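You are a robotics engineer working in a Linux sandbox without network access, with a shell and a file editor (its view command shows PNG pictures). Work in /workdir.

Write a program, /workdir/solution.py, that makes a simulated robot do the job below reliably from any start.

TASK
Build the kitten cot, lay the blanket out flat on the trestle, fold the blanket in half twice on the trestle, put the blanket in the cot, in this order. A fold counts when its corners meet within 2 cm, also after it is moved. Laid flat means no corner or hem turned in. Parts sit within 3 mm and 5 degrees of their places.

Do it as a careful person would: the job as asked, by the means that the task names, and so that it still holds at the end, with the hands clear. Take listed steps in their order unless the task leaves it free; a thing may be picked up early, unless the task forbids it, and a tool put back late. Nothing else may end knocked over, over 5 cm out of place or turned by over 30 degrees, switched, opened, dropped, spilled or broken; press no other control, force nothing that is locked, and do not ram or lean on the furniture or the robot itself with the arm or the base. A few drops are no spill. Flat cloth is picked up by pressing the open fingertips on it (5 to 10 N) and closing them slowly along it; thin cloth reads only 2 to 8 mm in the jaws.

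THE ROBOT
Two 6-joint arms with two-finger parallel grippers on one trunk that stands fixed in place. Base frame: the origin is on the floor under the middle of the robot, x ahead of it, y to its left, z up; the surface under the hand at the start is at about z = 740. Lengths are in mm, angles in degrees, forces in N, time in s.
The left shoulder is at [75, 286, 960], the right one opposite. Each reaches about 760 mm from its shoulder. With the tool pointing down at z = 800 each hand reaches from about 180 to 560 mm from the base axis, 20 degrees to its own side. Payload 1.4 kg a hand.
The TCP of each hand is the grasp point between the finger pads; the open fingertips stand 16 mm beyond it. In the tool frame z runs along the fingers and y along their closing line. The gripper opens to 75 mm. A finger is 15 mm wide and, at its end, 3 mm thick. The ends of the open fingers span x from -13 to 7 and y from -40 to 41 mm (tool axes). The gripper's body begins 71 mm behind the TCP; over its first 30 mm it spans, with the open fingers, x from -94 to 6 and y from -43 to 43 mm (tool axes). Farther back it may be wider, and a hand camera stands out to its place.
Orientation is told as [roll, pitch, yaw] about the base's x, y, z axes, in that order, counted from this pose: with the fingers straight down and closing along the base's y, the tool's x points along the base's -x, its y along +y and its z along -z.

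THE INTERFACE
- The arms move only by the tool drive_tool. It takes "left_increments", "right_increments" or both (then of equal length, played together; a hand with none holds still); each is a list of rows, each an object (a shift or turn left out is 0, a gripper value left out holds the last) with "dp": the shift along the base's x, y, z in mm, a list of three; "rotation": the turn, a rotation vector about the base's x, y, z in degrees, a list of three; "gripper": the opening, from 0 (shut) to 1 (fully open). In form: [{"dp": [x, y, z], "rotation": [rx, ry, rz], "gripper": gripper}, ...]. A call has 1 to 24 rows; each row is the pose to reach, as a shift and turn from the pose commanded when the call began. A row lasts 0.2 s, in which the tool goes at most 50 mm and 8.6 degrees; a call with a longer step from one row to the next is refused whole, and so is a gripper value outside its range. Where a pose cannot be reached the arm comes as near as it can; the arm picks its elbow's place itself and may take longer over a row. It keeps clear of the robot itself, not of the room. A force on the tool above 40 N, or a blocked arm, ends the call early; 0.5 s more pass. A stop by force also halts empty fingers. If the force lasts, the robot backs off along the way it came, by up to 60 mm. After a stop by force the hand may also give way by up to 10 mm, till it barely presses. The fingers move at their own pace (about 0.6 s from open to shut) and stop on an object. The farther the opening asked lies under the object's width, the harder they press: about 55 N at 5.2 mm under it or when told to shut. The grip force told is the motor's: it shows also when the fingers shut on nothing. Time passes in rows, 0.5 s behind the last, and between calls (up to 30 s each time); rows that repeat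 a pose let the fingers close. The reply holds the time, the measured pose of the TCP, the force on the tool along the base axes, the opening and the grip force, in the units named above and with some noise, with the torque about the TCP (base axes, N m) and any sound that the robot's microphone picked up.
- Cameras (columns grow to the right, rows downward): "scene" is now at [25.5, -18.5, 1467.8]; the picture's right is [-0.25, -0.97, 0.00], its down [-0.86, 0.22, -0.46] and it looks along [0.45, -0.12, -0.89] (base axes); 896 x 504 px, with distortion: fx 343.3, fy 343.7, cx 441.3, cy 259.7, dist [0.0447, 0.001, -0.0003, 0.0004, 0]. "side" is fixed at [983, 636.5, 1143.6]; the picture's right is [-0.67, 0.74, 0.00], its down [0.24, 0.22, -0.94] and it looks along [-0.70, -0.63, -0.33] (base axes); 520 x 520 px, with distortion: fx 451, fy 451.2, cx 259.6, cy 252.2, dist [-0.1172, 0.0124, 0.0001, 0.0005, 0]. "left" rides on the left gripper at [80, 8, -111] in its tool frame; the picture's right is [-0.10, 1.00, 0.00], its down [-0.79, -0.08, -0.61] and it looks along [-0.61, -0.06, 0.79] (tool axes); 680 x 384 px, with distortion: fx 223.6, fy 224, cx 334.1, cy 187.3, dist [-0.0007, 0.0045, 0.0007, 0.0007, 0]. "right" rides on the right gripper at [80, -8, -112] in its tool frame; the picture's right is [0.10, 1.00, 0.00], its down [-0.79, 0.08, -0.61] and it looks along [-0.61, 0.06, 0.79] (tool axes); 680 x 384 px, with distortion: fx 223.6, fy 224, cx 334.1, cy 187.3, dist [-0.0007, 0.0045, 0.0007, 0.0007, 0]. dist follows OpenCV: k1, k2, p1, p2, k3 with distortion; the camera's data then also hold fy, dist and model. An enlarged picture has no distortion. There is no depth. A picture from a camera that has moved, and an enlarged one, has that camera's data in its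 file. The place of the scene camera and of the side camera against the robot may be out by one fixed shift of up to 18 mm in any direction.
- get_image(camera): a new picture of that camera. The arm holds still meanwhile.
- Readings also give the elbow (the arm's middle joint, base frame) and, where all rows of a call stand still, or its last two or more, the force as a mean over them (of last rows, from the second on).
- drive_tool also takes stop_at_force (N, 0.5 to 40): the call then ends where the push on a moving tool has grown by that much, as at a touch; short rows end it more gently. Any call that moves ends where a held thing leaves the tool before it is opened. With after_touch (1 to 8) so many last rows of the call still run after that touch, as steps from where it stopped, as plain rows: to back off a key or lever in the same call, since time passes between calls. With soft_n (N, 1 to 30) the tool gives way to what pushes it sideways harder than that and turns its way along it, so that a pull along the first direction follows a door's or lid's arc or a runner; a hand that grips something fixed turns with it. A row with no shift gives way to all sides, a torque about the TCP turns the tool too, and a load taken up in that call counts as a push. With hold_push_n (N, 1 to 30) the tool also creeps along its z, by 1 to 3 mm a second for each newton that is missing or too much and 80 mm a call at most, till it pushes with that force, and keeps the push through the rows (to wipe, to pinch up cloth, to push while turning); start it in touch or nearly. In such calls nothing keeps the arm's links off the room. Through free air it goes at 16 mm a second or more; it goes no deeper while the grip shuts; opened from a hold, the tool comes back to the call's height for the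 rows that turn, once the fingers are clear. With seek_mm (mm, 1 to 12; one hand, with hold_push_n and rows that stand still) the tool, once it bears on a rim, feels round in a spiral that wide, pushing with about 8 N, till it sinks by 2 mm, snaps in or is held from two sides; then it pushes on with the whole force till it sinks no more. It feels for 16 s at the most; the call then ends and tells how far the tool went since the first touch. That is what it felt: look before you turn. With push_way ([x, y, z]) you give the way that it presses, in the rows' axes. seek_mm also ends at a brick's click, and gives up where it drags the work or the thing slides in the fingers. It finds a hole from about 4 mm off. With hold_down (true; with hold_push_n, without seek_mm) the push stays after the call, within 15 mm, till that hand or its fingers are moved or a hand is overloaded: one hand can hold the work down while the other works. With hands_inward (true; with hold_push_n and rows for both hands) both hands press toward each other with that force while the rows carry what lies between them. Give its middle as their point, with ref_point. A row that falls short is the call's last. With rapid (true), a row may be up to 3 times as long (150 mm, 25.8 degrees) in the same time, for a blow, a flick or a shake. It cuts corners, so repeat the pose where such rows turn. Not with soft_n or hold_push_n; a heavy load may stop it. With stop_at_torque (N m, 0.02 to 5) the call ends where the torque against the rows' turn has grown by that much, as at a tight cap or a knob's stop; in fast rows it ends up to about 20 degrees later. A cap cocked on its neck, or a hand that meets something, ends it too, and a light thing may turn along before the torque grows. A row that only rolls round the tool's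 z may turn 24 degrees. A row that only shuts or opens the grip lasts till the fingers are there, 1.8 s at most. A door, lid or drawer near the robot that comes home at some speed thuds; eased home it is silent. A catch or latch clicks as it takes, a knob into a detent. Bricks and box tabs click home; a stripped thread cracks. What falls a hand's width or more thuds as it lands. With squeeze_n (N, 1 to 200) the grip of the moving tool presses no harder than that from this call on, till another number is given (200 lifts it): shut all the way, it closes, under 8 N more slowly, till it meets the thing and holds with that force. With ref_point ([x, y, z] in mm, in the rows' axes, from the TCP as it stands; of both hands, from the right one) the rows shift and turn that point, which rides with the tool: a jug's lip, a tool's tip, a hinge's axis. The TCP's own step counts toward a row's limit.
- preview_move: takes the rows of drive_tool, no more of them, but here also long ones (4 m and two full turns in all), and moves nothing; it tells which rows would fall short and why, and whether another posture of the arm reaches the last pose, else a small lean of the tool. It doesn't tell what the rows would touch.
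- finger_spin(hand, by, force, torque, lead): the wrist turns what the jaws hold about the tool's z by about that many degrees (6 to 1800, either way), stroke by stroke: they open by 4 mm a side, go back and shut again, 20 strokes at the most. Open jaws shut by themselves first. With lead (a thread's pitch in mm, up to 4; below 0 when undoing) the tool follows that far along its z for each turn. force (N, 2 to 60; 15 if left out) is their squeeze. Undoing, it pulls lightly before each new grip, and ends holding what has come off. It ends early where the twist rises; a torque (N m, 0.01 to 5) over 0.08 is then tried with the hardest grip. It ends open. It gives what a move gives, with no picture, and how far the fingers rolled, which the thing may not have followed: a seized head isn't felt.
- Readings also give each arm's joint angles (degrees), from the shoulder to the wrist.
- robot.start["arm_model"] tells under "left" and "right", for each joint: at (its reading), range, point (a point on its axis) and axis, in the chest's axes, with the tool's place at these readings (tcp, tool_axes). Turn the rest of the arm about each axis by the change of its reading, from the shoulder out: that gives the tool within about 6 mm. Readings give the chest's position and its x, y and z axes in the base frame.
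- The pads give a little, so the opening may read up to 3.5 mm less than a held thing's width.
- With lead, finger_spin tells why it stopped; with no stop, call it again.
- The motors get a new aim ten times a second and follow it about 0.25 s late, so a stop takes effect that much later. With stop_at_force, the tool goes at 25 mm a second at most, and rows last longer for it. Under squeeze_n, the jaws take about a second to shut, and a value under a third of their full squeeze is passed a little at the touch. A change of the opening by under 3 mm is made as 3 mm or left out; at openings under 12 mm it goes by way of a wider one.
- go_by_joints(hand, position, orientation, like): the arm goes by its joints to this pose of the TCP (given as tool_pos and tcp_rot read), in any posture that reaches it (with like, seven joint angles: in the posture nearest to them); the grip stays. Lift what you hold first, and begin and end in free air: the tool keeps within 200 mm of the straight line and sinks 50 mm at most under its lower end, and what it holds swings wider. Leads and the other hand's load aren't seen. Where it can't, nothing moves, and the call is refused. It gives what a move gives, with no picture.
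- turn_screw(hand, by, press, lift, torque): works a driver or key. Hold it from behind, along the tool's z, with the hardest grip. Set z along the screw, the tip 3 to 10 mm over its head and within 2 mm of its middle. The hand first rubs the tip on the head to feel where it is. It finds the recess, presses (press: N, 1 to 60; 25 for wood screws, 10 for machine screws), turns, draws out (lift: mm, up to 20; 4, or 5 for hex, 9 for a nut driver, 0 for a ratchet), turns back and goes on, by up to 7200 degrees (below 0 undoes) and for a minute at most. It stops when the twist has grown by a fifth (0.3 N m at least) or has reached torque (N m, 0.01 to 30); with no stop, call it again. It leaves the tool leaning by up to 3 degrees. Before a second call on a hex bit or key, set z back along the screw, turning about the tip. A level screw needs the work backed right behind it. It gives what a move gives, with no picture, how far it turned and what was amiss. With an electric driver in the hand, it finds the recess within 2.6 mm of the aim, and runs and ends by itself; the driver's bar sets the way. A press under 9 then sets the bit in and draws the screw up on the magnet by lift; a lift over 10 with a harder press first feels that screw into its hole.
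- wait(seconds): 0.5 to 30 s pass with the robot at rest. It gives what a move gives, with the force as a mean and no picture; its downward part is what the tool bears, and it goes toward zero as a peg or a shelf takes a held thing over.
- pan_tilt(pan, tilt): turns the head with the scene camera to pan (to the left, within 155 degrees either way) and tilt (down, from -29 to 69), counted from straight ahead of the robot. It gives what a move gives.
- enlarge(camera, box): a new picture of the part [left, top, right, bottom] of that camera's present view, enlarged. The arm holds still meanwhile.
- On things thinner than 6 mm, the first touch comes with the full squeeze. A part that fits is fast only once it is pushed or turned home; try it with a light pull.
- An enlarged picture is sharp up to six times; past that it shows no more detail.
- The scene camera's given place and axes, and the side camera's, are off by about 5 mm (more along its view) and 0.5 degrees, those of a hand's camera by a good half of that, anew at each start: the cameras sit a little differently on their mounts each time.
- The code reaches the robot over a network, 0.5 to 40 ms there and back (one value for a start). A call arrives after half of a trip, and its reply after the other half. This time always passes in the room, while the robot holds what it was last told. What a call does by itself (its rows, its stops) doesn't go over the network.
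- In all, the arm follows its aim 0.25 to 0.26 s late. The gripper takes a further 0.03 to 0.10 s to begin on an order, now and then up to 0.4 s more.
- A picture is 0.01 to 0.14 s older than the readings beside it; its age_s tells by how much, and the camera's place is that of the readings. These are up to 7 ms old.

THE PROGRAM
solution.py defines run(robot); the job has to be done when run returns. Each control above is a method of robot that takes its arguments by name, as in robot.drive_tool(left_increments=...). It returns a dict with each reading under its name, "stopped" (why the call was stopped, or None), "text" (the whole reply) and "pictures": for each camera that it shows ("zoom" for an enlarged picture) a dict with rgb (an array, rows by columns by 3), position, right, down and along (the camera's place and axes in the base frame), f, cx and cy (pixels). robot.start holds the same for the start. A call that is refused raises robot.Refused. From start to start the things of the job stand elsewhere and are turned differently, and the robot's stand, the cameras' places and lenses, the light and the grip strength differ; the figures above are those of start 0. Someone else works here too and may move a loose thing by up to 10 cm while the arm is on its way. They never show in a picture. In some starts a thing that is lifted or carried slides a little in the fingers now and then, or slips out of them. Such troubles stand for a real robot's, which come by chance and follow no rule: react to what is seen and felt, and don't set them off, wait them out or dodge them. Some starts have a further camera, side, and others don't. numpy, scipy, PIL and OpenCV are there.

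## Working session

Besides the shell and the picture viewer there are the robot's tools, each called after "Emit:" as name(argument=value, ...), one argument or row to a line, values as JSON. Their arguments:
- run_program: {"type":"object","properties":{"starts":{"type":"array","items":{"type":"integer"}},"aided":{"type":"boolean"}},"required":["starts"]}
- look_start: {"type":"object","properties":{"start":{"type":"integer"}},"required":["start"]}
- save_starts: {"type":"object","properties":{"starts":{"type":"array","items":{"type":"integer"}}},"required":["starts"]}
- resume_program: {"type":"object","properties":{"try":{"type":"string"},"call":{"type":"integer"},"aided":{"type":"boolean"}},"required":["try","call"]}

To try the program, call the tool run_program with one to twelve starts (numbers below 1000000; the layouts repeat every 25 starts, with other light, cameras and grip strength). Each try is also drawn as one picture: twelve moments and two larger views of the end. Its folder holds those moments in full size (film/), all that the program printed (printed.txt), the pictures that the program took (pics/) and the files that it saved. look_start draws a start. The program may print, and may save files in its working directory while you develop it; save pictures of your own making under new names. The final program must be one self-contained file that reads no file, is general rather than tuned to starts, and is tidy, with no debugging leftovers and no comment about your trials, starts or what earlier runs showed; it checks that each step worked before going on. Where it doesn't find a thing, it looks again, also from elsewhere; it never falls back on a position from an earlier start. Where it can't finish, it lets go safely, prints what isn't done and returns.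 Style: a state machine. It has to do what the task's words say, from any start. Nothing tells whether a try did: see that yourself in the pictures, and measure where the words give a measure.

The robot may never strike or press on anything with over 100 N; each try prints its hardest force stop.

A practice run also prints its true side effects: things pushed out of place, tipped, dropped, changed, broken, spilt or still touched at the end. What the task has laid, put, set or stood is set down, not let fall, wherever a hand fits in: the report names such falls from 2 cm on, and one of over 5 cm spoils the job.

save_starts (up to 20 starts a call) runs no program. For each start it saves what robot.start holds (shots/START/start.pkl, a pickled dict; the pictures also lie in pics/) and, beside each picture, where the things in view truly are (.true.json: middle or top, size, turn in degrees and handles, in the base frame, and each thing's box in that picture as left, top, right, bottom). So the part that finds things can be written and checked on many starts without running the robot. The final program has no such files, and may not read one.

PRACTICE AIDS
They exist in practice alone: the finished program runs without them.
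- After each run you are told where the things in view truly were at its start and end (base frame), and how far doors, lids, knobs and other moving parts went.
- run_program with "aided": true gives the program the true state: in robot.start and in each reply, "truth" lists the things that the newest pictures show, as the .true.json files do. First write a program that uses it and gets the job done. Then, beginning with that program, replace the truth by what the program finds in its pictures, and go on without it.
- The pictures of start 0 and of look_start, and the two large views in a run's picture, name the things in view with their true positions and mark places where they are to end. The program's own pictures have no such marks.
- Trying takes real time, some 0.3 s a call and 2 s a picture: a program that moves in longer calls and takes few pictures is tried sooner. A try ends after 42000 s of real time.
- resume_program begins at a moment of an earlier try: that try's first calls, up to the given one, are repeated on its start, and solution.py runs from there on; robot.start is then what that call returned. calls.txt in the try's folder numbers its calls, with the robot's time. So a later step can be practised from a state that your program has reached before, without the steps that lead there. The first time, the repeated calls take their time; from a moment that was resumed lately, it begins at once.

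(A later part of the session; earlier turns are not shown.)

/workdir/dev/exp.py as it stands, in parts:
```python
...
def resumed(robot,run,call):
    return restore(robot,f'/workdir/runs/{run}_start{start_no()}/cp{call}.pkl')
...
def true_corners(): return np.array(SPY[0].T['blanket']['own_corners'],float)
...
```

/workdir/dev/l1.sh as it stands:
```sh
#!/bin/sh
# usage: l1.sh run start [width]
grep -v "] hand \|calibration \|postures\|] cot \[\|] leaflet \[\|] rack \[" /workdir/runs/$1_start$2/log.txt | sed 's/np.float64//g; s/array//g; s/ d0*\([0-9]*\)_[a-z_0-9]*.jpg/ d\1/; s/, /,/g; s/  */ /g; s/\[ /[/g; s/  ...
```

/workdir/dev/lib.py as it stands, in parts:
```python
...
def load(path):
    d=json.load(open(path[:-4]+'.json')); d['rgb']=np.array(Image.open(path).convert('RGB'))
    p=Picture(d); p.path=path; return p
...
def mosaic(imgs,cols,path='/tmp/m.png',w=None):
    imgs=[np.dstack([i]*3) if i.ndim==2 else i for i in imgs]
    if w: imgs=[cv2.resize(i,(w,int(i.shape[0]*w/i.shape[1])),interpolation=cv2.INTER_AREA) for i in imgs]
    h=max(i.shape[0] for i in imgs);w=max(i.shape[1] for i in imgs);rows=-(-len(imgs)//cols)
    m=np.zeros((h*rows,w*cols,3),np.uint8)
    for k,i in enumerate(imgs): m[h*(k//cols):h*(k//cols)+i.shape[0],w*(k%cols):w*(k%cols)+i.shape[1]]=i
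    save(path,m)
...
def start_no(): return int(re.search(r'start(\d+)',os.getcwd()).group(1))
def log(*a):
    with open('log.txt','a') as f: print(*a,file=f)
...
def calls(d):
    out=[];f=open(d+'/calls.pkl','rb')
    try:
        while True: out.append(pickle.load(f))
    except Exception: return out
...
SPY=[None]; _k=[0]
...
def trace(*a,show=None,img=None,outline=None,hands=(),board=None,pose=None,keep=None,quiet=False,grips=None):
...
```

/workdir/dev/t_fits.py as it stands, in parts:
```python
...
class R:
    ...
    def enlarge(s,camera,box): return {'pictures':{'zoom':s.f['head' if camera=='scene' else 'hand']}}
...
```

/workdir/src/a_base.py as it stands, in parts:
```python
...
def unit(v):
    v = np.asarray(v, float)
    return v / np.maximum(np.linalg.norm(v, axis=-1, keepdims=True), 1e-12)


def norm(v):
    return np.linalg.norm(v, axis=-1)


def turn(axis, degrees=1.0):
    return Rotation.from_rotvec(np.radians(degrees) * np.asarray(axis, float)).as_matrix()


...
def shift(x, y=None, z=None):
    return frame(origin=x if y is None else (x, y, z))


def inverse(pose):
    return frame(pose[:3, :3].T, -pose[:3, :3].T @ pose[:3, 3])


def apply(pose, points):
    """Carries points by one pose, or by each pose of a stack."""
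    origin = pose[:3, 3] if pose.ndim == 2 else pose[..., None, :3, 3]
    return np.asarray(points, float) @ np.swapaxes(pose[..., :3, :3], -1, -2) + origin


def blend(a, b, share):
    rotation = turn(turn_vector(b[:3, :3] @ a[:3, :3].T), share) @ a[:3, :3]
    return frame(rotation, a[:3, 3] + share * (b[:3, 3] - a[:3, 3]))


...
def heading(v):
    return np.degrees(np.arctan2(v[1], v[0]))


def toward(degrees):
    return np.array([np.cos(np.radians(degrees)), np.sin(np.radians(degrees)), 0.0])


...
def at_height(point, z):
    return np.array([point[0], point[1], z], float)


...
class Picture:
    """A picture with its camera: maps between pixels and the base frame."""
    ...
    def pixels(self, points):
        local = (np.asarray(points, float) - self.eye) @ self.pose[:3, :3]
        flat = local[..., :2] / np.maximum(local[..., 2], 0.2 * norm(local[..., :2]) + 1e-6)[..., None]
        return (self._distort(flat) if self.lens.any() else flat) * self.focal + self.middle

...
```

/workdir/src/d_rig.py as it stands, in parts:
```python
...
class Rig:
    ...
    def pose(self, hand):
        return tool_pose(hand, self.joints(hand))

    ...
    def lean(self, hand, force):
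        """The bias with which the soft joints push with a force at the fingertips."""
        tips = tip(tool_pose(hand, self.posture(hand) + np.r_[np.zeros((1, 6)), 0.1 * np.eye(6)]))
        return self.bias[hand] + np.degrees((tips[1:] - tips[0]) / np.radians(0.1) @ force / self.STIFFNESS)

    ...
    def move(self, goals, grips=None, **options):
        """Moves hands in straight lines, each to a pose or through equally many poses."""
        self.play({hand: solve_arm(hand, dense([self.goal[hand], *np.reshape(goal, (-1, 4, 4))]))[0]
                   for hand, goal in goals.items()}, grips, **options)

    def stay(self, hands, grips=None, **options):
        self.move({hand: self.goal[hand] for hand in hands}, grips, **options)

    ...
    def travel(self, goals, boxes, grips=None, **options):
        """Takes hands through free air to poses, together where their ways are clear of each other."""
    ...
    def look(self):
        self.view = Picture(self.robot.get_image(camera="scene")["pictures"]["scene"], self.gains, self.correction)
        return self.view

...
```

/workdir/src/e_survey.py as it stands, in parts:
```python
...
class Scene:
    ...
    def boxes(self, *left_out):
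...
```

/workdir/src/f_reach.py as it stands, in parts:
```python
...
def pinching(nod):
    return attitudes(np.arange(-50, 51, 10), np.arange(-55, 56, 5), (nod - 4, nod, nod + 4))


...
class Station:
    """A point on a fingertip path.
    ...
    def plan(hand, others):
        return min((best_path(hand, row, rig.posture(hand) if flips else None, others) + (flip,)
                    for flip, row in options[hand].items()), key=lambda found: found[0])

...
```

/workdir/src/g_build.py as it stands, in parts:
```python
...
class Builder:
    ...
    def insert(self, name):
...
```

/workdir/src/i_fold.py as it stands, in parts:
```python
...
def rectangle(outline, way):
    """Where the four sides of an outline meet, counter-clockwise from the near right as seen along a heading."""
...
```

```bash
cd /workdir && cat src/e_survey.py
```

```text
# ---------------------------------------------------------------- finding the things

HAND_MARKS = np.array([(0, 38, 0), (0, -38, 0), (86, 0, -120)], float)
STANDING = ((0.01, 0.01, 5), (20, 20, 0.05))
RESTS = [np.array(q, float) for q in ((135, 35, 55, 80, 0, 0), (-15, 5, 80, 75, 0, 0), (100, -12, 95, 80, 0, 0))]


def rest_pose(hand, which=0):
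    return tool_pose(hand, RESTS[which] * (SIDE[hand], 1, 1, 1, 1, 1))


def colour_masks(picture):
    red, blue = tints(picture.rgb)
    light = cv2.GaussianBlur(picture.rgb[..., 1], (0, 0), 0.8)
    green = (red < -0.11) & (blue > -0.42) & (blue < -0.04)
    level = np.median(light[green]) if green.any() else 100.0
    return {"green": green, "lawn": (red < 0) & (blue < -0.45),
            "wood": (red > 0.13) & (red < 0.5) & (blue < -0.3),
            "cloth": (red > 0.17) & (blue > -0.14) & (red + blue > 0.17),
            "white": (np.abs(red - 0.02) < 0.11) & (blue > -0.26) & (light > min(1.05 * level, 150))}


def largest(mask, share=1.0):
    """The largest patch of a mask, with those that have a given share of its size."""
    labels = ndimage.label(mask)[0]
    sizes = np.bincount(labels.ravel(), mask.ravel())
    return (sizes >= max(share * sizes.max(), 1))[labels]


def opened(mask, size):
    return cv2.morphologyEx(mask.view(np.uint8), cv2.MORPH_OPEN, np.ones((size, size), np.uint8)).view(bool)


class Outline:
    """The blanket's silhouette, laid onto the trestle: points 2 mm apart, counter-clockwise."""

    def __init__(self, picture, on_table, needed=True, level=TABLE_Z + 4):
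        self.picture, self.points = picture, np.zeros((0, 3))
        mask = opened(colour_masks(picture)["cloth"], 3).view(np.uint8)
        mask = cv2.morphologyEx(mask, cv2.MORPH_CLOSE, np.ones((3, 3), np.uint8))
        rims = [picture.on_level(rim[:, 0], level) for rim in
                cv2.findContours(mask, cv2.RETR_EXTERNAL, cv2.CHAIN_APPROX_NONE)[0] if len(rim) > 60]
        rims = [rim for rim in rims if on_table(rim).mean() > 0.5 and abs(enclosed(rim)) > 8000]
        if rims:
            rim = max(rims, key=lambda rim: abs(enclosed(rim)))
            rim = ndimage.gaussian_filter1d(rim if enclosed(rim) > 0 else rim[::-1], 1.5, axis=0, mode="wrap")
            rim = np.r_[rim, rim[:1]]
            run = np.r_[0, np.cumsum(norm(np.diff(rim, axis=0)))]
            self.points = np.stack([np.interp(np.arange(0, run[-1] - 1, 2.0), run, c) for c in rim.T], 1)
            self.area = enclosed(self.points)
        elif needed:
            raise Trouble("the blanket is not in sight")

    def tips(self):
        """The points where the outline sticks out, the most corner-like first."""
        points, tips = self.points, []
        bend = turning(points, 12)
        for index in np.flatnonzero((bend == ndimage.maximum_filter1d(bend, 21, mode="wrap")) & (bend > 35)):
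            near = (index + np.arange(-4, 5)) % len(points)
            tips.append(Tip(points, near[np.argmax(turning(points, 4)[near])]))
        return sorted(tips, key=lambda tip: -tip.score)


class Tip:
    """A point of an outline, with the two edges that meet there and how much it looks like a true corner."""

    def __init__(self, points, index):
        self.index, self.point = index, points[index]
        arms = [points[(index + way * np.arange(2, 16)) % len(points)] for way in (1, -1)]
        self.edges = unit([arm[-4:].mean(0) - arm[:4].mean(0) for arm in arms])
        self.inward = heading(self.edges.sum(0))
        self.angle = np.degrees(np.arccos(self.edges[0] @ self.edges[1]))
        self.bow = max(np.abs(np.cross(edge, arm - arm.mean(0))[:, 2]).max() for edge, arm in zip(self.edges, arms))
        self.score = np.exp(-((self.angle - 88) / 22) ** 2 - (self.bow / 1.5) ** 2)


def turning(points, span):
    """By how many degrees a closed line turns left over a span of points on either side."""
    before, after = points - np.roll(points, span, 0), np.roll(points, -span, 0) - points
    return np.degrees(np.arctan2(np.cross(before, after)[:, 2], (before * after).sum(1)))


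def enclosed(points):
    return np.cross(points, np.roll(points, -1, 0))[:, 2].sum() / 2


class Scene:
    """Where the things of the job are, as far as they have been seen."""

    def __init__(self, rig):
        self.rig = rig
        self.table = self.table_size = self.cot = self.leaflet = self.rack = self.heap = None
        self.boards, self.seated, self.sightings = {}, [], {hand: [] for hand in HANDS}

    def boxes(self, *left_out):
        items = [(pose, np.concatenate(BOARDS[name])) for name, pose in self.boards.items() if name not in left_out]
        if self.cot is not None and "cot" not in left_out:
            items += [(self.cot, part) for part in COT_BOXES]
        if self.heap is not None and "blanket" not in left_out:
            items.append(self.heap)
        if self.rack is not None and "rack" not in left_out:
            items.append((self.rack, RACK))
        if self.leaflet is not None and "leaflet" not in left_out:
            items.append((self.leaflet @ frame(turn(EX, -26.6)), block((-210, 210), (0, 110), (0, 297))))
        return BODY + Boxes(items + ([] if "table" in left_out else TABLE_TOP.items))

    def rest(self, hands=HANDS, which=0):
        self.rig.travel({hand: rest_pose(hand, which) for hand in hands}, self.boxes())

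    def step_aside(self, hands, points):
        """Moves arms as little as it takes for the head camera to see the points."""
        rig, goals = self.rig, {}
        for hand in hands:
            if sight(rig.view.eye, points, rig.balls(hand)).min() > 12:
                continue
            now = rig.posture(hand)
            joints = np.array([(SIDE[hand] * swing, *bends, 0, np.clip(now[5] + SIDE[hand] * swing - now[0], -100, 100))
                               for swing in range(-40, 146, 5)
                               for bends in ((-12, 110, 70), (10, 95, 65), (35, 60, 70), (60, 30, 60))], float)
            balls = arm_balls(hand, joints)
            costs = (np.abs(joints - now).max(1) + 6 * np.maximum(15 - sight(rig.view.eye, points, balls).min(1), 0)
                     + 1e3 * (np.minimum(clearance(balls, self.boxes()), between(balls, rig.balls(OTHER[hand]))) < 35))
            goals[hand] = tool_pose(hand, joints[np.argmin(costs)])
        if goals:
            rig.travel(goals, self.boxes())

    def make_way(self, hand, poses):
        """Takes the other arm out of the way of a hand that is to go to these poses."""
        rig = self.rig
        balls = arm_balls(hand, solve_arm(hand, np.asarray(poses))[0], load=rig.load[hand])
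        for which in (2, 0):
            if between(balls, rig.balls(OTHER[hand])).min() < 80:
                self.rest([OTHER[hand]], which)

    def close_up(self, subject, points, camera="scene"):
        """A close-up of the cot or of a board, in which the robot and the other boards count as hidden."""
        rig = self.rig
        picture = rig.close_up(points, 8, camera)
        solids = [apply(pose, part * (1.02, 1.6, 1.03)) for name, pose in self.boards.items() if name != subject
                  for part in BOARDS[name]]
        for hand in HANDS:
            if subject == "cot" and len(rig.load[hand]):
                solids.append(apply(rig.pose(hand), rig.load[hand][:, None, :3] + block(*[(-8, 8)] * 3)).reshape(-1, 3))
            picture.hidden |= shade(picture, arm_balls(hand, rig.joints(hand), rig.gap(hand)), 3 if hand == camera else 9)
        picture.hidden |= fill(picture, solids + ([] if camera in HANDS else [BEAM + 3 * EX]))
        return picture

    def view_from(self, hand, name, pose):
        """Views of a board over the cot by a hand's camera, whose place is taken from the cot."""
        solids = [apply(pose, part) for part in BOARDS[name]]
        picture = self.close_up(name, np.concatenate([apply(self.cot, COT_RIM), *solids]), hand)
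        seen, support = fit_shape([(picture, wooden(picture), COT)], self.cot, (25, 8), (1, 6), solids, 1.0)
        trace("view", support, (inverse(self.cot) @ seen)[:3, 3], turn_vector((inverse(self.cot) @ seen)[:3, :3]))
        if support < 0.5:
            return []
        picture.pose = self.cot @ inverse(seen) @ picture.pose
        face = [part[part[:, 1] * apply(inverse(pose), picture.eye)[1] > 0] for part in BOARDS[name]]
        return [(picture, looks(picture), parts) for parts in (face, BOARDS[name])]

    def see_board(self, name, guess, loose, lookout=None):
        """The pose of a board near a guess, or None; a second view may come from the lookout hand."""
        picture = self.close_up(name, apply(guess, np.concatenate(BOARDS[name])))
        picture.hidden |= fill(picture, [apply(pose, solid) for pose, solid in ((self.rack, RACK), (self.leaflet, LEAFLET[0]))
                                         if pose is not None])
        views = [(picture, colourless(picture), BOARDS[name])] + (self.view_from(lookout, name, guess) if lookout else [])
        sides = [apply(self.cot, part) for part in COT_BOXES[1:]]
        for picture, _, _ in views:
            picture.hidden |= fill(picture, [side for side in sides if apply(inverse(guess), side)[:, 2].max() > 0
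                                             and guess[2, 3] < TABLE_Z + POST_TOP + 25])
        pose, support = fit_shape(views, guess, (24, 6), loose, swelling=1.0)
        trace("board", name, support, (inverse(guess) @ pose)[:3, 3], turn_vector((inverse(guess) @ pose)[:3, :3]), board=name, pose=inverse(self.cot) @ pose, show=(picture, BOARDS[name], pose))
        return pose if support > (0.7 if len(views) > 1 else 0.55) else None

    def balance_colours(self):
        """Scales the colours so that the robot's own grey beam has none."""
        view = self.rig.view
        pixels = view.pixels(block(np.linspace(60, 135, 12), np.linspace(-200, 200, 40), [900]))
        colour = np.median(sample(cv2.blur(view.rgb, (5, 5)), pixels[view.shows(pixels, 3)]), 0)
        if np.isfinite(colour).all():
            self.rig.gains = self.rig.gains * np.clip(colour[1] / colour, 0.8, 1.25)

    def find_table(self, view):
        top = largest(opened(colour_masks(view)["green"], 5), 0.06)
        if top.sum() < 0.04 * top.size:
            return False
        rim = np.concatenate(cv2.findContours(top.view(np.uint8), cv2.RETR_EXTERNAL, cv2.CHAIN_APPROX_NONE)[0])
        centre, size, angle = cv2.minAreaRect(view.on_level(rim[:, 0], TABLE_Z)[:, :2].astype(np.float32))
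        angle += 90 * (size[0] > size[1])
        angle += 180 * (toward(angle)[:2] @ centre < 0)
        self.table, self.table_size = frame(turn(EZ, angle), at_height(centre, TABLE_Z)), np.sort(size)
        return True

    def face_table(self):
        """Turns the head to the trestle, where it then stays."""
        rig = self.rig
        for pan in (None, 0, 50, -50):
            if pan is not None:
                rig.reading = rig.robot.pan_tilt(pan=pan, tilt=55)
            if self.find_table(rig.look()):
                ahead = unit(at_height(self.table[:3, 3], 0)) + self.table[:3, 0]
                rig.reading = rig.robot.pan_tilt(pan=float(heading(ahead)) - 4, tilt=55)
                if self.find_table(rig.look()):
                    return
        raise Trouble("the trestle is not in sight")

    def places(self, step, inset):
        x, y = self.table_size / 2 - inset
        return apply(self.table, block(np.arange(-x, x, step), np.arange(-y, y, step), [0]))

    def evidence(self, colour, hidden=()):
        """+1 where the head camera shows a colour, -1 where it shows another, 0 where it can't tell."""
        view = self.rig.view
        masks = colour_masks(view)
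        against = np.any([mask for name, mask in masks.items() if name not in (colour, "wood")], 0)
        unseen = fill(view, [BEAM, *hidden])
        for hand in HANDS:
            unseen |= shade(view, self.rig.balls(hand), 6)
            shoulder, elbow = arm_points(hand, self.rig.joints(hand))[0][:2]
            unseen |= shade(view, (np.linspace(shoulder, elbow, 8), np.full(8, 40)))
        return (masks[colour].astype(np.float32) - against) * ~unseen

    def find_cot(self):
        """Measures the cot where it was last seen, or else searches the trestle for it."""
        for guess in (self.cot, None):
            if guess is None:
                guess, _ = search_shape(self.rig.look(), COT, self.evidence("wood"), self.places(30, 120),
                                        np.arange(0, 180, 10))
                old = self.table[:3, 0] if self.cot is None else self.cot[:3, 1]
                guess = guess @ frame(turn(EZ, 180 * (guess[:3, 1] @ old < 0)))
            picture = self.close_up("cot", apply(guess, np.concatenate(COT)))
            guess, support = fit_shape([(picture, wooden(picture), COT)], guess, (30, 10),
                                       (2, 20) if self.cot is None else STANDING)
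            trace("cot", guess[:3, 3], heading(guess[:3, 0]), support)
            if support > 0.5:
                self.cot = guess
                self.boards.update({name: guess @ SEATS[name] for name in self.seated})
                return
        raise Trouble("the cot is not in sight")

    def level_camera(self):
        """Corrects the head camera so that the cot stands level on the trestle."""
        rig = self.rig
        change = shift(rig.view.eye) @ frame(turn(np.degrees(np.cross(self.cot[:3, 2], EZ)))) @ shift(-rig.view.eye)
        change = shift(0, 0, TABLE_Z - (change @ self.cot)[2, 3]) @ change
        rig.correction, rig.view.pose, self.cot = (change @ pose for pose in (rig.correction, rig.view.pose, self.cot))

    def find_leaflet(self):
        view = self.rig.view
        yaws = heading(self.table[:3, 0]) - 90 + np.arange(-48, 49, 8)
        pose, score = search_shape(view, LEAFLET, self.evidence("white"), self.places(25, 130), yaws)
        if score > 0.4:
            pose, support = fit_shape([(view, colourless(view), LEAFLET)], pose, (40, 12), STANDING)
            trace("leaflet", pose[:3, 3], heading(pose[:3, 0]), score, support)
            self.leaflet = pose

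    def find_rack(self, names):
        """Finds the rack by the boards that still stand in it."""
        parts = [apply(RACK_SLOT[name], part) for name in names for part in BOARDS[name]]
        hidden = [] if self.leaflet is None else [apply(self.leaflet, LEAFLET[0] * (1.04, 1.1, 1.03) + (0, -8, 0))]
        hidden += [apply(pose, part) for name, pose in self.boards.items() if name not in names for part in BOARDS[name]]
        view = self.rig.view
        evidence = self.evidence("white", hidden)
        evidence *= fill(view, [apply(self.table, block(*[(-s / 2 + 8, s / 2 - 8) for s in self.table_size], [0]))])
        places = self.places(14, 60)
        near = cv2.dilate(opened(evidence > 0, 2).view(np.uint8), np.ones((31, 31), np.uint8))
        places = places[sample(near, view.pixels(places + 50 * EZ)) > 0]
        if not len(places):
            return False
        pose, score = search_shape(view, parts, evidence, places, np.arange(0, 360, 6))
        picture = self.rig.close_up(apply(pose, np.concatenate(parts)), 8)
        pose, support = fit_shape([(picture, colourless(picture), parts)], pose, (14, 5), ((0.2, 0.2, 4), (15, 15, 1)))
        trace("rack", pose[:3, 3], heading(pose[:3, 0]), score, support)
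        if support > 0.55:
            self.rack = pose
            self.boards.update({name: pose @ RACK_SLOT[name] for name in names})
        return support > 0.55

    def seek_rack(self, names):
        for which in range(len(RESTS)):
            if which:
                self.rest(which=which)
                self.rig.look()
            if self.find_rack(names):
                return
        raise Trouble("the boards are not in sight")

    def see_hand(self, hand, reach):
        """The pose of a hand as the head camera sees it, or None."""
        rig = self.rig
        pose = rig.pose(hand)
        parts, rest = gripper_shape(hand, rig.gap(hand))
        picture = rig.close_up(apply(pose, np.concatenate(parts)), 16)
        pose, support = fit_shape([(picture, dark_grey(picture), parts)], pose, (reach,), (3, 8),
                                  [apply(pose, part) for part in rest])
        pose, support = fit_shape([(picture, dark_grey(picture), parts)], pose, (reach / 2, 5), (3, 8),
                                  [apply(pose, part) for part in rest])
        trace("hand", hand, pose[:3, 3] - rig.pose(hand)[:3, 3], support)
        return pose if support > 0.65 else None

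    def showing_postures(self, hand, count):
        """Varied postures over the work in which the head camera sees the fingers and the hand's camera."""
        rig, eye, rng = self.rig, self.rig.view.eye, np.random.default_rng(count)
        spots = apply(self.table, rng.uniform((-330, -480, 60), (60, 420, 230), (40000, 3)))
        turns = Rotation.from_euler("xyz", rng.uniform(-1, 1, (len(spots), 3)) * (50, 60, 130), True).as_matrix()
        poses = frame(turns @ DOWN, spots)
        joints, slack = rig.solve(hand, poses)
        joints, poses = joints[slack > 12], poses[slack > 12]
        marks = apply(poses, HAND_MARKS)
        behind = eye + (marks - eye) * (eye[2] - TABLE_Z) / (eye[2] - marks[..., 2:])
        facing = np.einsum("nij,ni->nj", poses[:, :3, :3], unit(eye - poses[:, :3, 3]))
        centres, radii = arm_balls(hand, joints, fingers=False)
        joints = joints[self.on_table(behind, 40).all(1)
                        & ((behind[..., 0] > 240) | (np.abs(behind[..., 1]) > 620)).all(1)
                        & (facing[:, 2] > -0.75) & (np.abs(facing[:, 1]) < 0.75)
                        & (sight(eye, behind, (centres[:, :-2], radii[:-2])).min(1) > 22)
                        & (sight(eye, behind, rig.balls(OTHER[hand])).min(1) > 30)
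                        & (clearance(arm_balls(hand, joints), self.boxes()) > 40)]
        spread = np.c_[joints[:, 3:] * (1, 1, 0.5), tool_pose(hand, joints)[:, :3, 3] / 3]
        chosen = [np.argmin(norm(spread - spread.mean(0)))]
        while len(chosen) < count:
            nearest = np.min([norm(spread - spread[i]) for i in chosen], 0)
            chosen.append(np.argsort(nearest)[int(0.97 * len(nearest))])
        trace("postures", hand, len(joints))
        tour = [rig.joints(hand)]
        while chosen:
            tour.append(joints[chosen.pop(int(np.argmin(np.abs(joints[chosen] - tour[-1]).max(1))))])
        return tour[1:]

    def check_hand(self, hand, reach=14):
        """Adds a sighting of a hand, if there is one to be had, and refits its arm's calibration."""
        rig, seen = self.rig, self.see_hand(hand, reach)
        if seen is None:
            return
        marks = apply(seen, HAND_MARKS)
        self.sightings[hand].append((rig.told(hand), marks))
        told, marks = map(np.array, zip(*self.sightings[hand]))
        rays = unit(marks - rig.view.eye)

        def misses(values):
            error = apply(tool_pose(hand, Calibration(hand, values).joints(told)), HAND_MARKS) - marks - 3.0 * rays
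            error -= 0.7 * rays * (error * rays).sum(-1, keepdims=True)
            return np.r_[np.ravel(error / (1 + (error / 3) ** 2) ** 0.25) / 1.5, values / Calibration.SPREAD]

        fit = optimize.least_squares(misses, rig.calibration[hand].values, x_scale=Calibration.SPREAD)
        trace("calibration", hand, len(told), fit.x[:9], fit.cost)
        aim = rig.calibration[hand].told(rig.posture(hand))
        rig.calibration[hand] = Calibration(hand, fit.x)
        rig.goal[hand] = tool_pose(hand, rig.calibration[hand].joints(aim))

    def calibrate(self):
        """Shows each hand to the head camera in several postures."""
        rig = self.rig
        for hand in HANDS:
            for count in (7, 10):
                if len(self.sightings[hand]) < 5:
                    for posture in self.showing_postures(hand, count):
                        rig.travel({hand: tool_pose(hand, posture)}, self.boxes(), {hand: 75}, more=True)
                        rig.stay([hand])
                        self.check_hand(hand, 40 if len(self.sightings[hand]) < 3 else 20)
            if len(self.sightings[hand]) < 4:
                raise Trouble("the %s hand was not seen well enough" % hand)
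            self.rest([hand], 2)

    def find_blanket(self):
        """The blanket's outline, from a close-up of where it was or else from a search of the trestle."""
        rig = self.rig
        for search in (self.heap is None, True):
            if search:
                around = Outline(rig.look(), self.on_table).points
            else:
                around = apply(self.heap[0], self.heap[1] * (1, 1, 0))
            picture = rig.close_up(around, 14)
            outline = Outline(picture, self.on_table, search)
            if len(outline.points) and picture.shows(picture.pixels(outline.points), 3).all():
                break
        self.expect_blanket(outline.points)
        return outline

    def expect_blanket(self, points):
        centre, size, angle = cv2.minAreaRect(np.asarray(points)[:, :2].astype(np.float32))
        self.heap = (frame(turn(EZ, angle), at_height(centre, TABLE_Z)),
                     block(*[(-s / 2, s / 2) for s in size], (0, 75)))

    def on_table(self, points, inset=0.0):
        return (np.abs(apply(inverse(self.table), points)[..., :2]) < self.table_size / 2 - inset).all(-1)

    def survey(self):
        self.balance_colours()
        self.rest()
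        self.face_table()
        self.find_cot()
        self.level_camera()
        self.find_table(self.rig.view)
        self.find_leaflet()
        self.find_blanket()
        self.seek_rack(list(BOARDS))
        self.rest(which=2)
        self.calibrate()
```

```bash
cd /workdir && dev/l1.sh 025 1 330; cat runs/025_start1/printed.txt | tail -20; python3 -c "
import sys; sys.path.insert(0,'dev')
from lib import *
C=calls('runs/025_start1')
for c in C[34:38]:
    for o in c[3].get('truth',[]):
        if o['name']=='blanket': print(c[0],o)
"
```

```text
35 {'name': 'blanket', 'centre': [428.0, -98.0, 751.0], 'corners': [[327.0, -216.0, 756.0], [522.0, -230.0, 753.0], [520.0, 39.0, 752.0], [325.0, 24.0, 748.0]], 'top_z': 766.0, 'own_corners': [[518.0, -208.0, 760.0], [522.0, -230.0, 753.0], [526.0, -221.0, 748.0], [526.0, -211.0, 743.0]], 'lies_open': 0.27}
36 {'name': 'blanket', 'centre': [428.0, -98.0, 751.0], 'corners': [[327.0, -216.0, 756.0], [522.0, -230.0, 753.0], [520.0, 39.0, 752.0], [325.0, 24.0, 748.0]], 'top_z': 766.0, 'own_corners': [[518.0, -208.0, 760.0], [522.0, -230.0, 753.0], [526.0, -221.0, 748.0], [526.0, -211.0, 743.0]], 'lies_open': 0.27}
37 {'name': 'blanket', 'centre': [428.0, -98.0, 751.0], 'corners': [[327.0, -216.0, 756.0], [522.0, -230.0, 753.0], [520.0, 39.0, 752.0], [325.0, 24.0, 748.0]], 'top_z': 766.0, 'own_corners': [[518.0, -208.0, 760.0], [522.0, -230.0, 753.0], [526.0, -221.0, 748.0], [526.0, -211.0, 743.0]], 'lies_open': 0.27}
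38 {'name': 'blanket', 'centre': [428.0, -98.0, 751.0], 'corners': [[327.0, -216.0, 756.0], [522.0, -230.0, 753.0], [520.0, 39.0, 752.0], [325.0, 24.0, 748.0]], 'top_z': 766.0, 'own_corners': [[518.0, -208.0, 760.0], [522.0, -230.0, 753.0], [526.0, -221.0, 748.0], [526.0, -211.0, 743.0]], 'lies_open': 0.27}bash: dev/l1.sh: Permission denied
```

View /workdir/runs/025_start1/d010_blanket.jpg

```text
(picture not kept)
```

```bash
cd /workdir && chmod +x dev/*.sh; dev/l1.sh 025 1 330; python3 -c "
import sys; sys.path.insert(0,'dev')
from lib import *
s=pickle.load(open('runs/018_start1/start.pkl','rb')); print({k:(v['position'],v['along']) for k,v in s['pictures'].items()})
for n in [0,2,7,10,11,12,13,16,21]:
    s=pickle.load(open(f'runs/018_start{n}/start.pkl','rb')); print(n,{k:(v['position']) for k,v in s['pictures'].items() if k=='side'})
"; sed -n 1,70p src/b_shapes.py
```

```text
BEGIN Sun Jan 3 13:11:24 2027 g,sc,b,c,home=resumed(robot,'018',77); F=Folder(c); F.fold_once(state(c,'FLAT')); R=state(c,'1'); checkpoint(g,sc,b,c,home); F.fold_twice(R); R=state(c,'2'); checkpoint(g,sc,b,c,home); F.tuck_in(R); state(c,'COT')
1 0s blanket 1.02 TRUE [[625,150,743],[264,178,750],[220,-325,752],[607,-363,743]] 0.99 d1
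FOLD0 [391 513 396 514] [4,11,39,14]
1 0s fold {'left': 1,'right': -1} {'left': ([518.7,170.6,740.]),'right': ([467.5,-340.7, 740.])} 
4 164s pressed [(([-1.9, 0.6, 0.7]),([0., 0.,-1.])),(([-0.2, 0.5, 1.6]),([0. ,-0.4,-0.9]))] 
7 173s pinched [44,16,8,0.5,0,12,5] [('l',2.9,([-8, 9,43])),('r',2.6,([-13, 0, 44]))] CORNER [[5,-11,9]] CORNER [[-8,-18,18]] d2
9 177s blanket 0.64 TRUE [[555,159,743],[273,157,915],[233,-325,922],[505,-352,743]] 0.76 d3
9 177s moves {'left': ([37.3,-3.9, 0.]),'right': ([35.6,-1.5, 0.])} 
13 183s laid [(([535,138,756]),([-2,-2, 0]),([0. ,-0.4,-0.9])),(([485,-332, 753]),([-2, 3,-2]),([0. ,-0.6,-0.8]))] TRUE [[555,159,743],[534,128,769],[487,-347,778],[514,-353,743]] 0.51 d4
16 189s blanket 0.53 TRUE [[555,160,743],[563,139,756],[512,-363,748],[513,-350,743]] 0.52 d5
FOLD1 [196 532 200 524] A [20,10,16] B [13,0,8]
18 189s zoom d6
checkpoint 18
18 189s fold {'left': 1,'right': -1} {'left': ([531.7,-171. , 740.]),'right': ([337.3,-145.7, 740.])} 
21 206s pressed [(([-1.4, 0.1, 1.2]),([0.2,-0.3,-0.9])),(([-1.1, 0.4, 2.2]),([0.4, 0.3,-0.9]))] 
24 215s pinched [44,16,8,0.5,0,12,5] [('l',5.8,([4, 7,36])),('r',6.1,([-9, 8,38]))] CORNER [[5,0,3],[4,24,17]] CORNER [[101,99,1]] d7
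28 221s blanket 0.36 TRUE [[533,128,971],[558,129,986],[518,-217,748],[518,-207,743]] 0.36 d8
28 221s moves {'left': ([-11.2,-38.5, 0.]),'right': ([-9.,-50., 0.])} 
33 229s laid [(([504,-180, 763]),([-3,-1,-2]),([0.3,-0.8,-0.6])),(([348,-182, 765]),([2,0,0]),([0. , 0.3,-1.]))] TRUE [[496,-186,765],[524,-180,775],[519,-227,749],[519,-217,743]] 0.26 d9
36 235s blanket 0.28 TRUE [[518,-208,760],[522,-230,753],[526,-221,748],[526,-211,743]] 0.27 d10
FOLD2 [203 275 208 258] [10,0,8] [19,-4,13] [-3,-8,20] max 22
37 235s zoom d11
checkpoint 37
41 248s pressed [(([2.3,-2.1,12.7]),([-0.1, 0.4,-0.9]))] 
43 252s pinched [44,16,8,0.5,0,12,5] [('r',0.0,([9,-14, 36]))] CORNER [[-4,-4,0],[-3,5,-4],[3,-9,15],[-15,-6,-33]] d12
45 257s pressed [(([0.6,-1.2,12.6]),([-0.1, 0.4,-0.9]))] 
47 265s pinched [44,16,8,0.5,0,12,5] [('r',2.6,([10,-17, 37]))] CORNER [[-4,7,2],[-1,-8,12],[-21,-1,-29],[-11,-7,-34]] d13
53 279s hanging [582. -413.2 1087.8] TRUE [[468,-353,768],[579,-419,1089],[513,-354,742],[538,-268,743]] 0.22 d14
 # 54 drive_tool 282.9 ['stopped in row 12 (right hand): the held thing left the tool; the commanded pose is now the measured one']
55 283s stand left True ((0.2999999999998858),(0.0)) 
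56 284s stand right True ((0.44721359549993256),(0.0)) 
EXC Stopped('stopped in row 12 (right hand): the held thing left the tool; the commanded pose is now the measured one') [('run',5),('<module>',1),('tuck_in',112),('carry',125),('move',153),('play',115),('_send',138)]
{'scene': (array([  36. ,    3.4, 1475.4]), array([ 0.5,  0. , -0.8])), 'right': (array([ 261.1, -207. , 1091.1]), array([ 0.6,  0.1, -0.8])), 'left': (array([ 202.1,  438.9, 1090.2]), array([ 0.6, -0. , -0.8])), 'side': (array([ -79.8, -893.8, 1200.6]), array([ 0.5,  0.8, -0.4]))}
0 {'side': array([ 983. ,  636.5, 1143.6])}
2 {'side': array([  339.4, -1421.1,  1319.9])}
7 {'side': array([  119.5, -1063.4,  1300.7])}
10 {'side': array([  291.5, -1025.1,  1093.4])}
11 {'side': array([  256.1, -1069.5,  1222.2])}
12 {'side': array([  220.8, -1086.1,  1096.2])}
13 {'side': array([  70.5, -862.5, 1249.4])}
16 {'side': array([ 220.8, -929.4, 1208.3])}
21 {'side': array([   54.9, -1090.3,  1115.3])}


# ---------------------------------------------------------------- rigid shapes and their outlines

def block(xs, ys, zs):
    return np.array(list(itertools.product(xs, ys, zs)), float)


def plate(outline, thickness=9.0):
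    return np.array([(x, y, z) for x, z in outline for y in (-thickness / 2, thickness / 2)], float)


def mirrored(outline):
    return list(outline) + [(-x, z) for x, z in outline]


COT_FLOOR, POST_TOP, SLOT_Y, BOARD_HALF = 28.0, 85.0, 172.0, 134.0
COT = [block((-136, 136), (-188, 188), (20, COT_FLOOR))] + [
    part * (sx, sy, 1) for sx in (-1, 1) for sy in (-1, 1) for part in (
        block((136, 147), (0, 157), (12, 59)), block((135.5, 149), (156.5, 188), (0, POST_TOP)),
        block((125.5, 136), (156.5, 166), (COT_FLOOR, POST_TOP)),
        block((125.5, 136), (178, 188), (COT_FLOOR, POST_TOP)))]
COT_BOXES = [block((-136, 136), (-188, 188), (0, COT_FLOOR))] + [
    part * (sx, 1, 1) for sx in (-1, 1) for part in (
        block((136, 147), (-157, 157), (0, 59)), block((125.5, 149), (156.5, 188), (0, POST_TOP)),
        block((125.5, 149), (-188, -156.5), (0, POST_TOP)))]
COT_RIM = np.r_[block((-149, 149), np.linspace(-188, 188, 9), [20]), block(np.linspace(-149, 149, 7), (-188, 188), [20])]
BOARDS = {
    "headboard": [plate(mirrored([(133, 0), (134, 5), (134, 61), (84.5, 111), (41, 114), (0, 115.5)]))]
    + [plate([(84.5 * s, 111), (75 * s, 149), (41 * s, 114), (60 * s, 100)]) for s in (-1, 1)],
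    "footboard": [plate(mirrored([(133, 0), (134, 5), (134, 61), (67, 67.5), (0, 70)]))],
}
PAW = np.array([0.0, 0.0, 72.0])
SEATS = {"headboard": shift(0, SLOT_Y, COT_FLOOR), "footboard": shift(0, -SLOT_Y, COT_FLOOR)}
RACK = block((-80, 80), (-47, 47), (0, 26))
RACK_SLOT = {"headboard": shift(0, 25, 6), "footboard": shift(0, -25, 6)}
LEAFLET = [np.array([(x, y, z) for x in (-210, 210) for y, z in ((0, 0), (3, 0), (133, 265), (136, 265))], float)]


def gripper_shape(hand, gap):
    """The finger ends and the hand camera, and the parts of the hand that may hide them."""
    inner, side = gap / 2 + 0.3, SIDE[hand]
    levels = ((15.4, -5.6, 2.1), (-12.6, -29.4, 7.5), (-28.6, -43.1, 14.5))
    parts = [np.array([(x, s * y, z) for z, back, thickness in pair for x in (back, 5.9)
                       for y in (inner, inner + thickness)])
             for s in (-1, 1) for pair in zip(levels, levels[1:])]
    along, right = unit([-0.61, -0.061 * side, 0.79]), unit([-0.1 * side, 0.995, 0])
    parts.append(block(*[(-10.1, 10.1)] * 3) @ [right, np.cross(along, right), along] + (86.5, 8.2 * side, -121.6))
    rest = [block((-96, 6), (s * inner, s * (inner + 18)), (-55, -27)) for s in (-1, 1)]
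    rest += [block((-98, 8), (-inner - 24, inner + 24), (-78, -50)), block((-92, -10), (-33, 33), (-230, -70)),
             block((-20, 72), (5 * side - 7, 5 * side + 7), (-128, -112))]
    return parts, rest


def tints(rgb, blur=0.8):
    """Log ratios of red and of blue to green, which shade hardly changes."""
    logs = np.log(cv2.GaussianBlur(rgb.astype(np.float32), (0, 0), blur) + 6.0)
    return logs[..., 0] - logs[..., 1], logs[..., 2] - logs[..., 1]


def wooden(picture):
    red, blue = tints(picture.rgb)
    return np.clip(np.minimum(red, -0.1 - blue + np.maximum(0.3 - red, 0)) / 0.5, -0.5, 0.5)


def colourless(picture):
    red, blue = tints(picture.rgb)
    return -np.clip(np.hypot(red - 0.01, 0.5 * (blue + 0.05)) / 0.24, 0.0, 1.0)
```

```bash
cd /workdir && cat >> dev/exp.py <<'EOF'
def peek(c,at,hand='right',r=55):
    s=SPY[0]; ims=[]
    if isinstance(s.start['pictures'].get('side'),dict):
        p=Picture(s.start['pictures']['side']); u=p.pixels(at+25*EZ); k=r*1.5*p.focal[0]/norm(p.eye-at)
        ims.append(cv2.resize(np.asarray(s.enlarge(camera='side',box=[int(v) for v in np.r_[u-k,u+k]])['pictures']['zoom']['rgb']).astype(np.uint8),(360,360),interpolation=cv2.INTER_AREA))
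    ims.append(cv2.resize(np.asarray(s.enlarge(camera=hand,box=[250,130,430,270])['pictures']['zoom']['rgb']).astype(np.uint8),(360,280)))
    return np.concatenate(ims,0)
def scoop(c,stack,inward,nod=30,out=16,opening=66,stroke=10,press=8,hand='right',see=True,care=(1,0.7,4),hold=200):
    rig=c.rig; point=at_height(stack,740)-out*toward(inward); ims=[]
    st=[Station(point+85*EZ,inward,nod,(0.4,0.2,0.4),FREE,opening,6,-opening/2),Station(point+2*EZ,inward,nod,care,pinching(nod),opening,2,-opening/2,0)]
    paths,flips=c.plan({hand:st}); down=paths[hand][1]; outer=apply(inverse(down),point+2*EZ)
    way=unit(at_height(tip(down)-point,0))
    def rep(t):
        if see: ims.append(peek(c,stack,hand))
        Pp=rig.pose(hand); o=apply(Pp,TIP+(outer-TIP)*rig.gap(hand)/opening); A=turn(EZ,heading(way))
        log(t,'gap',rig.gap(hand),'outer',((o-point)@A).round(),'nod',round(np.degrees(np.arcsin(-np.sign(outer[1])*Pp[2,1]))),'C',((true_corners()[c.ids][[1,0,3,2]]-o)@A).astype(int).tolist())
    rig.travel({hand:paths[hand][0]},c.scene.boxes(),{hand:opening},more=True)
    rig.move({hand:shift(22*EZ)@down}); rig.move({hand:down},bias=rig.sag([hand]),more=True)
    free={hand:rig.bias[hand]}; log('way',heading(way)-inward,down[:3,2])
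    rig.stay([hand],bias={hand:rig.lean(hand,-press*EZ)},rows=2); rep('pressed')
    shut=shift(point+2*EZ-tip(down)+stroke*way)@down
    for a,b in ((0,.35),(.35,.6),(.6,1)) if see else ((0,1),):
        rig.move({hand:blend(down,shut,b)},{hand:(opening*(1-a),opening*(1-b))},rows=int(9*(b-a))); rep('closing')
    rig.move({hand:shift(45*EZ)@shut},bias=free,pace=0.5); see=True; rep('lifted')
    trace('scoop',img=np.concatenate(ims,1)); c.flips.update(flips)
def stack_of(c):
    R=rectangle(c.look(),c.way()); return R[1],heading(unit(R[0]-R[1])+unit(R[2]-R[1]))
EOF
cat > dev/queue.txt <<'EOF'
g,sc,b,c,home=resumed(robot,'025',37); scoop(c,*stack_of(c),nod=30)
EOF
```

```text
(no output)
```

Emit:
resume_program(
  try="025_start1",
  call=114,
  aided=true,
)

```text
start 1: the program ran to its end; ended at 247 s after 12 calls; force stops 0; side effects: none; picture: runs/026_start1/film.png
truly, at the start (base frame, mm): headboard middle [470.0, 336.0, 820.0], turned 25.0 degrees; footboard middle [492.0, 290.0, 781.0], turned 25.0 degrees; blanket middle [458.0, -65.0, 763.0], its own corners [[430.0, 16.0, 743.0], [577.0, 16.0, 752.0], [407.0, -172.0, 749.0], [282.0, -104.0, 743.0]], 25% lying open; trestle top [580.0, -50.0, 740.0], turned -90.0 degrees; cot top [435.0, -470.0, 768.0], turned -90.0 degrees; board rack middle [481.0, 313.0, 753.0], turned 25.0 degrees; kitten cot middle [435.0, -470.0, 782.0], turned -90.0 degrees
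truly, at the end (base frame, mm): headboard middle [470.0, 336.0, 820.0], turned 25.0 degrees; footboard middle [492.0, 290.0, 781.0], turned 25.0 degrees; blanket middle [428.0, -98.0, 751.0], its own corners [[518.0, -208.0, 760.0], [522.0, -231.0, 752.0], [526.0, -221.0, 748.0], [526.0, -211.0, 743.0]], 27% lying open; trestle top [580.0, -50.0, 740.0], turned -90.0 degrees; cot top [441.0, -517.0, 768.0], turned -91.0 degrees; cot leaflet middle [759.0, -4.0, 873.0], turned -89.0 degrees; kitten cot middle [441.0, -517.0, 782.0], turned -91.0 degrees; board rack middle [481.0, 313.0, 753.0], turned 25.0 degrees
```

```bash
cd /workdir && dev/l1.sh 026 1 330; cp runs/026_start1/d*scoop.jpg /tmp/s.jpg
```

```text
BEGIN Sun Jan 3 13:23:42 2027 g,sc,b,c,home=resumed(robot,'025',37); scoop(c,*stack_of(c),nod=30)
1 0s blanket 0.28 TRUE [[518,-208,760],[522,-230,753],[526,-221,748],[526,-211,743]] 0.27 d1
way -10.000000000000256 [0. 0.6 -0.8]
pressed gap 65.6 outer [-1. 1. -3.] nod 30 C [[34,-1,6],[26,4,11],[21,12,16],[41,3,23]]
closing gap 42.6 outer [4. 4. -3.] nod 29 C [[30,-4,6],[21,1,11],[16,9,16],[37,0,23]]
closing gap 25.9 outer [6. 4. -3.] nod 29 C [[27,-4,5],[18,1,8],[13,9,10],[34,0,23]]
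closing gap 0.0 outer [12. 6. -4.] nod 30 C [[21,-5,6],[13,0,11],[6,8,16],[28,-1,23]]
lifted gap 0.0 outer [11. 1. 43.] nod 30 C [[23,-1,-39],[14,4,-34],[8,13,-30],[29,3,-22]]
12 247s scoop d2
END Sun Jan 3 13:23:58 2027
```

View /tmp/s.jpg

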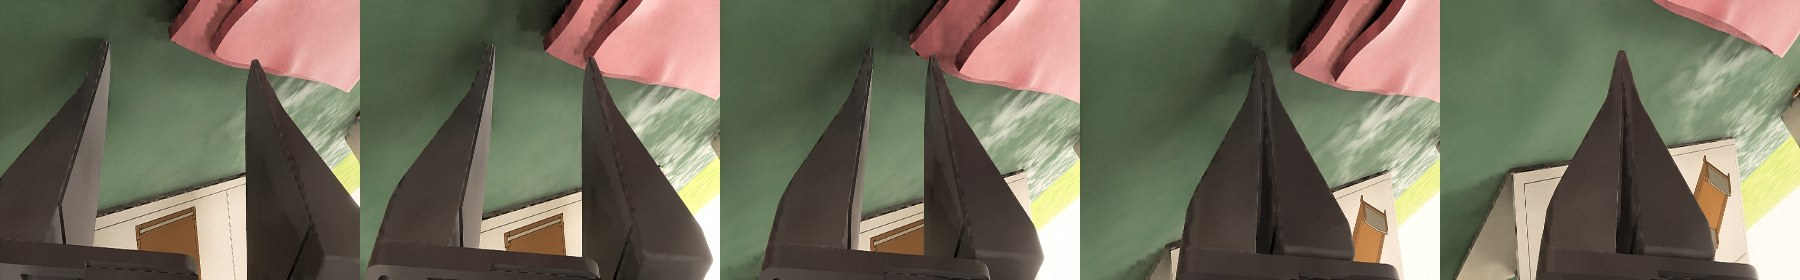

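```bash
cd /workdir && python3 - <<'EOF'
s=open('dev/exp.py').read()
s=s.replace("""    if isinstance(s.start['pictures'].get('side'),dict):
        p=Picture(s.start['pictures']['side']);""","""    side=pickle.load(open(f'/workdir/shots/{start_no()}/start.pkl','rb'))['pictures'].get('side')
    if side:
        p=Picture(side);""")
s=s.replace("hold=200):","slide=0):")
s=s.replace("""    shut=shift(point+2*EZ-tip(down)+stroke*way)@down
""","""    shut=shift(point+2*EZ-tip(down)+(slide+stroke)*way)@down
    if slide: down=shift(slide*way)@down; rig.move({hand:down},rows=6); rep('slid')
""")
open('dev/exp.py','w').write(s)
EOF
cat > dev/queue.txt <<'EOF'
g,sc,b,c,home=resumed(robot,'025',37); scoop(c,*stack_of(c),nod=35,out=6,slide=45,stroke=10,press=4,opening=60)
g,sc,b,c,home=resumed(robot,'025',37); scoop(c,*stack_of(c),nod=26,out=6,slide=20,stroke=15,press=6,opening=66)
EOF
cat > dev/cat.py <<'EOF'
# usage: cat.py kind run_start ...
import sys,glob; sys.path.insert(0,'/workdir/dev')
from lib import *
mosaic([np.array(Image.open(f)) for r in sys.argv[2:] for f in sorted(glob.glob(f'/workdir/runs/{r}*/d*_{sys.argv[1]}.jpg'))],1)
EOF
```

```text
(no output)
```

Emit:
resume_program(
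  try="025_start1",
  call=114,
  aided=true,
)

```text
start 1: the program ran to its end; ended at 249 s after 20 calls; force stops 0; side effects: kb blanket is still touched; picture: runs/027_start1/film.png
truly, at the start (base frame, mm): headboard middle [470.0, 336.0, 820.0], turned 25.0 degrees; footboard middle [492.0, 290.0, 781.0], turned 25.0 degrees; blanket middle [458.0, -65.0, 763.0], its own corners [[430.0, 16.0, 743.0], [577.0, 16.0, 752.0], [407.0, -172.0, 749.0], [282.0, -104.0, 743.0]], 25% lying open; trestle top [580.0, -50.0, 740.0], turned -90.0 degrees; cot top [435.0, -470.0, 768.0], turned -90.0 degrees; board rack middle [481.0, 313.0, 753.0], turned 25.0 degrees; kitten cot middle [435.0, -470.0, 782.0], turned -90.0 degrees
truly, at the end (base frame, mm): headboard middle [470.0, 336.0, 820.0], turned 25.0 degrees; footboard middle [492.0, 290.0, 781.0], turned 25.0 degrees; blanket middle [429.0, -101.0, 754.0], its own corners [[513.0, -198.0, 802.0], [502.0, -205.0, 795.0], [508.0, -198.0, 793.0], [524.0, -212.0, 743.0]], 26% lying open; trestle top [580.0, -50.0, 740.0], turned -90.0 degrees; cot top [441.0, -517.0, 768.0], turned -91.0 degrees; cot leaflet middle [759.0, -4.0, 873.0], turned -89.0 degrees; kitten cot middle [441.0, -517.0, 782.0], turned -91.0 degrees; board rack middle [481.0, 313.0, 753.0], turned 25.0 degrees
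```

Emit:
resume_program(
  try="025_start1",
  call=114,
  aided=true,
)

```text
start 1: the program ran to its end; ended at 248 s after 20 calls; force stops 0; side effects: kb blanket is still touched; picture: runs/028_start1/film.png
truly, at the start (base frame, mm): headboard middle [470.0, 336.0, 820.0], turned 25.0 degrees; footboard middle [492.0, 290.0, 781.0], turned 25.0 degrees; blanket middle [458.0, -65.0, 763.0], its own corners [[430.0, 16.0, 743.0], [577.0, 16.0, 752.0], [407.0, -172.0, 749.0], [282.0, -104.0, 743.0]], 25% lying open; trestle top [580.0, -50.0, 740.0], turned -90.0 degrees; cot top [435.0, -470.0, 768.0], turned -90.0 degrees; board rack middle [481.0, 313.0, 753.0], turned 25.0 degrees; kitten cot middle [435.0, -470.0, 782.0], turned -90.0 degrees
truly, at the end (base frame, mm): headboard middle [470.0, 336.0, 820.0], turned 25.0 degrees; footboard middle [492.0, 290.0, 781.0], turned 25.0 degrees; blanket middle [431.0, -102.0, 752.0], its own corners [[519.0, -204.0, 787.0], [511.0, -215.0, 787.0], [529.0, -221.0, 748.0], [529.0, -213.0, 743.0]], 26% lying open; trestle top [580.0, -50.0, 740.0], turned -90.0 degrees; cot top [441.0, -517.0, 768.0], turned -91.0 degrees; cot leaflet middle [759.0, -4.0, 873.0], turned -89.0 degrees; kitten cot middle [441.0, -517.0, 782.0], turned -91.0 degrees; board rack middle [481.0, 313.0, 753.0], turned 25.0 degrees
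```

```bash
cd /workdir && dev/l1.sh 027 1 330; dev/l1.sh 028 1 330; python3 dev/cat.py scoop 027 028
```

```text
BEGIN Sun Jan 3 13:25:15 2027 g,sc,b,c,home=resumed(robot,'025',37); scoop(c,*stack_of(c),nod=35,out=6,slide=45,stroke=10,press=4,opening=60)
1 0s blanket 0.28 TRUE [[518,-208,760],[522,-230,753],[526,-221,748],[526,-211,743]] 0.27 d1
way -9.999999999999872 [-0. 0.6 -0.8]
pressed gap 59.8 outer [-2. 1. -2.] nod 35 C [[25,-3,4],[17,2,9],[11,10,14],[32,1,21]]
slid gap 59.8 outer [12. -1. -1.] nod 30 C [[11,-1,4],[2,4,9],[-2,12,14],[18,3,21]]
closing gap 39.0 outer [29. 1. -1.] nod 31 C [[-4,-3,4],[-6,3,8],[-9,12,14],[1,2,25]]
closing gap 24.0 outer [42. 2. -1.] nod 33 C [[-10,-3,2],[-9,4,14],[-10,12,16],[-5,1,28]]
closing gap 7.0 outer [53. 2. 4.] nod 36 C [[-23,-6,-1],[-9,3,14],[-11,11,16],[-11,0,23]]
lifted gap 6.7 outer [54. 3. 40.] nod 36 C [[-29,-2,-37],[-9,2,12],[-11,11,14],[-11,-1,21]]
20 249s scoop d2
END Sun Jan 3 13:25:58 2027
BEGIN Sun Jan 3 13:27:24 2027 g,sc,b,c,home=resumed(robot,'025',37); scoop(c,*stack_of(c),nod=26,out=6,slide=20,stroke=15,press=6,opening=66)
1 0s blanket 0.28 TRUE [[518,-208,760],[522,-230,753],[526,-221,748],[526,-211,743]] 0.27 d1
way -8.526512829121202e-14 [-0. 0.5 -0.8]
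pressed gap 65.6 outer [-1. 3. -2.] nod 26 C [[24,-8,5],[17,-1,10],[13,7,15],[32,-5,22]]
slid gap 65.9 outer [1. 2. -2.] nod 23 C [[22,-8,5],[14,-1,10],[11,8,15],[29,-4,22]]
closing gap 42.6 outer [11. 3. -2.] nod 23 C [[11,-9,5],[4,-2,9],[0,7,12],[18,-3,21]]
closing gap 24.6 outer [22. 3. -2.] nod 24 C [[0,-10,4],[-3,-3,6],[-5,6,11],[5,-5,15]]
closing gap 3.8 outer [39. 3. 4.] nod 27 C [[-15,-9,0],[-17,-3,3],[-5,7,11],[-2,-6,10]]
lifted gap 3.5 outer [35. -0. 40.] nod 27 C [[-15,-6,-36],[-21,-1,-31],[-4,7,7],[-1,-5,7]]
20 248s scoop d2
END Sun Jan 3 13:28:08 2027
```

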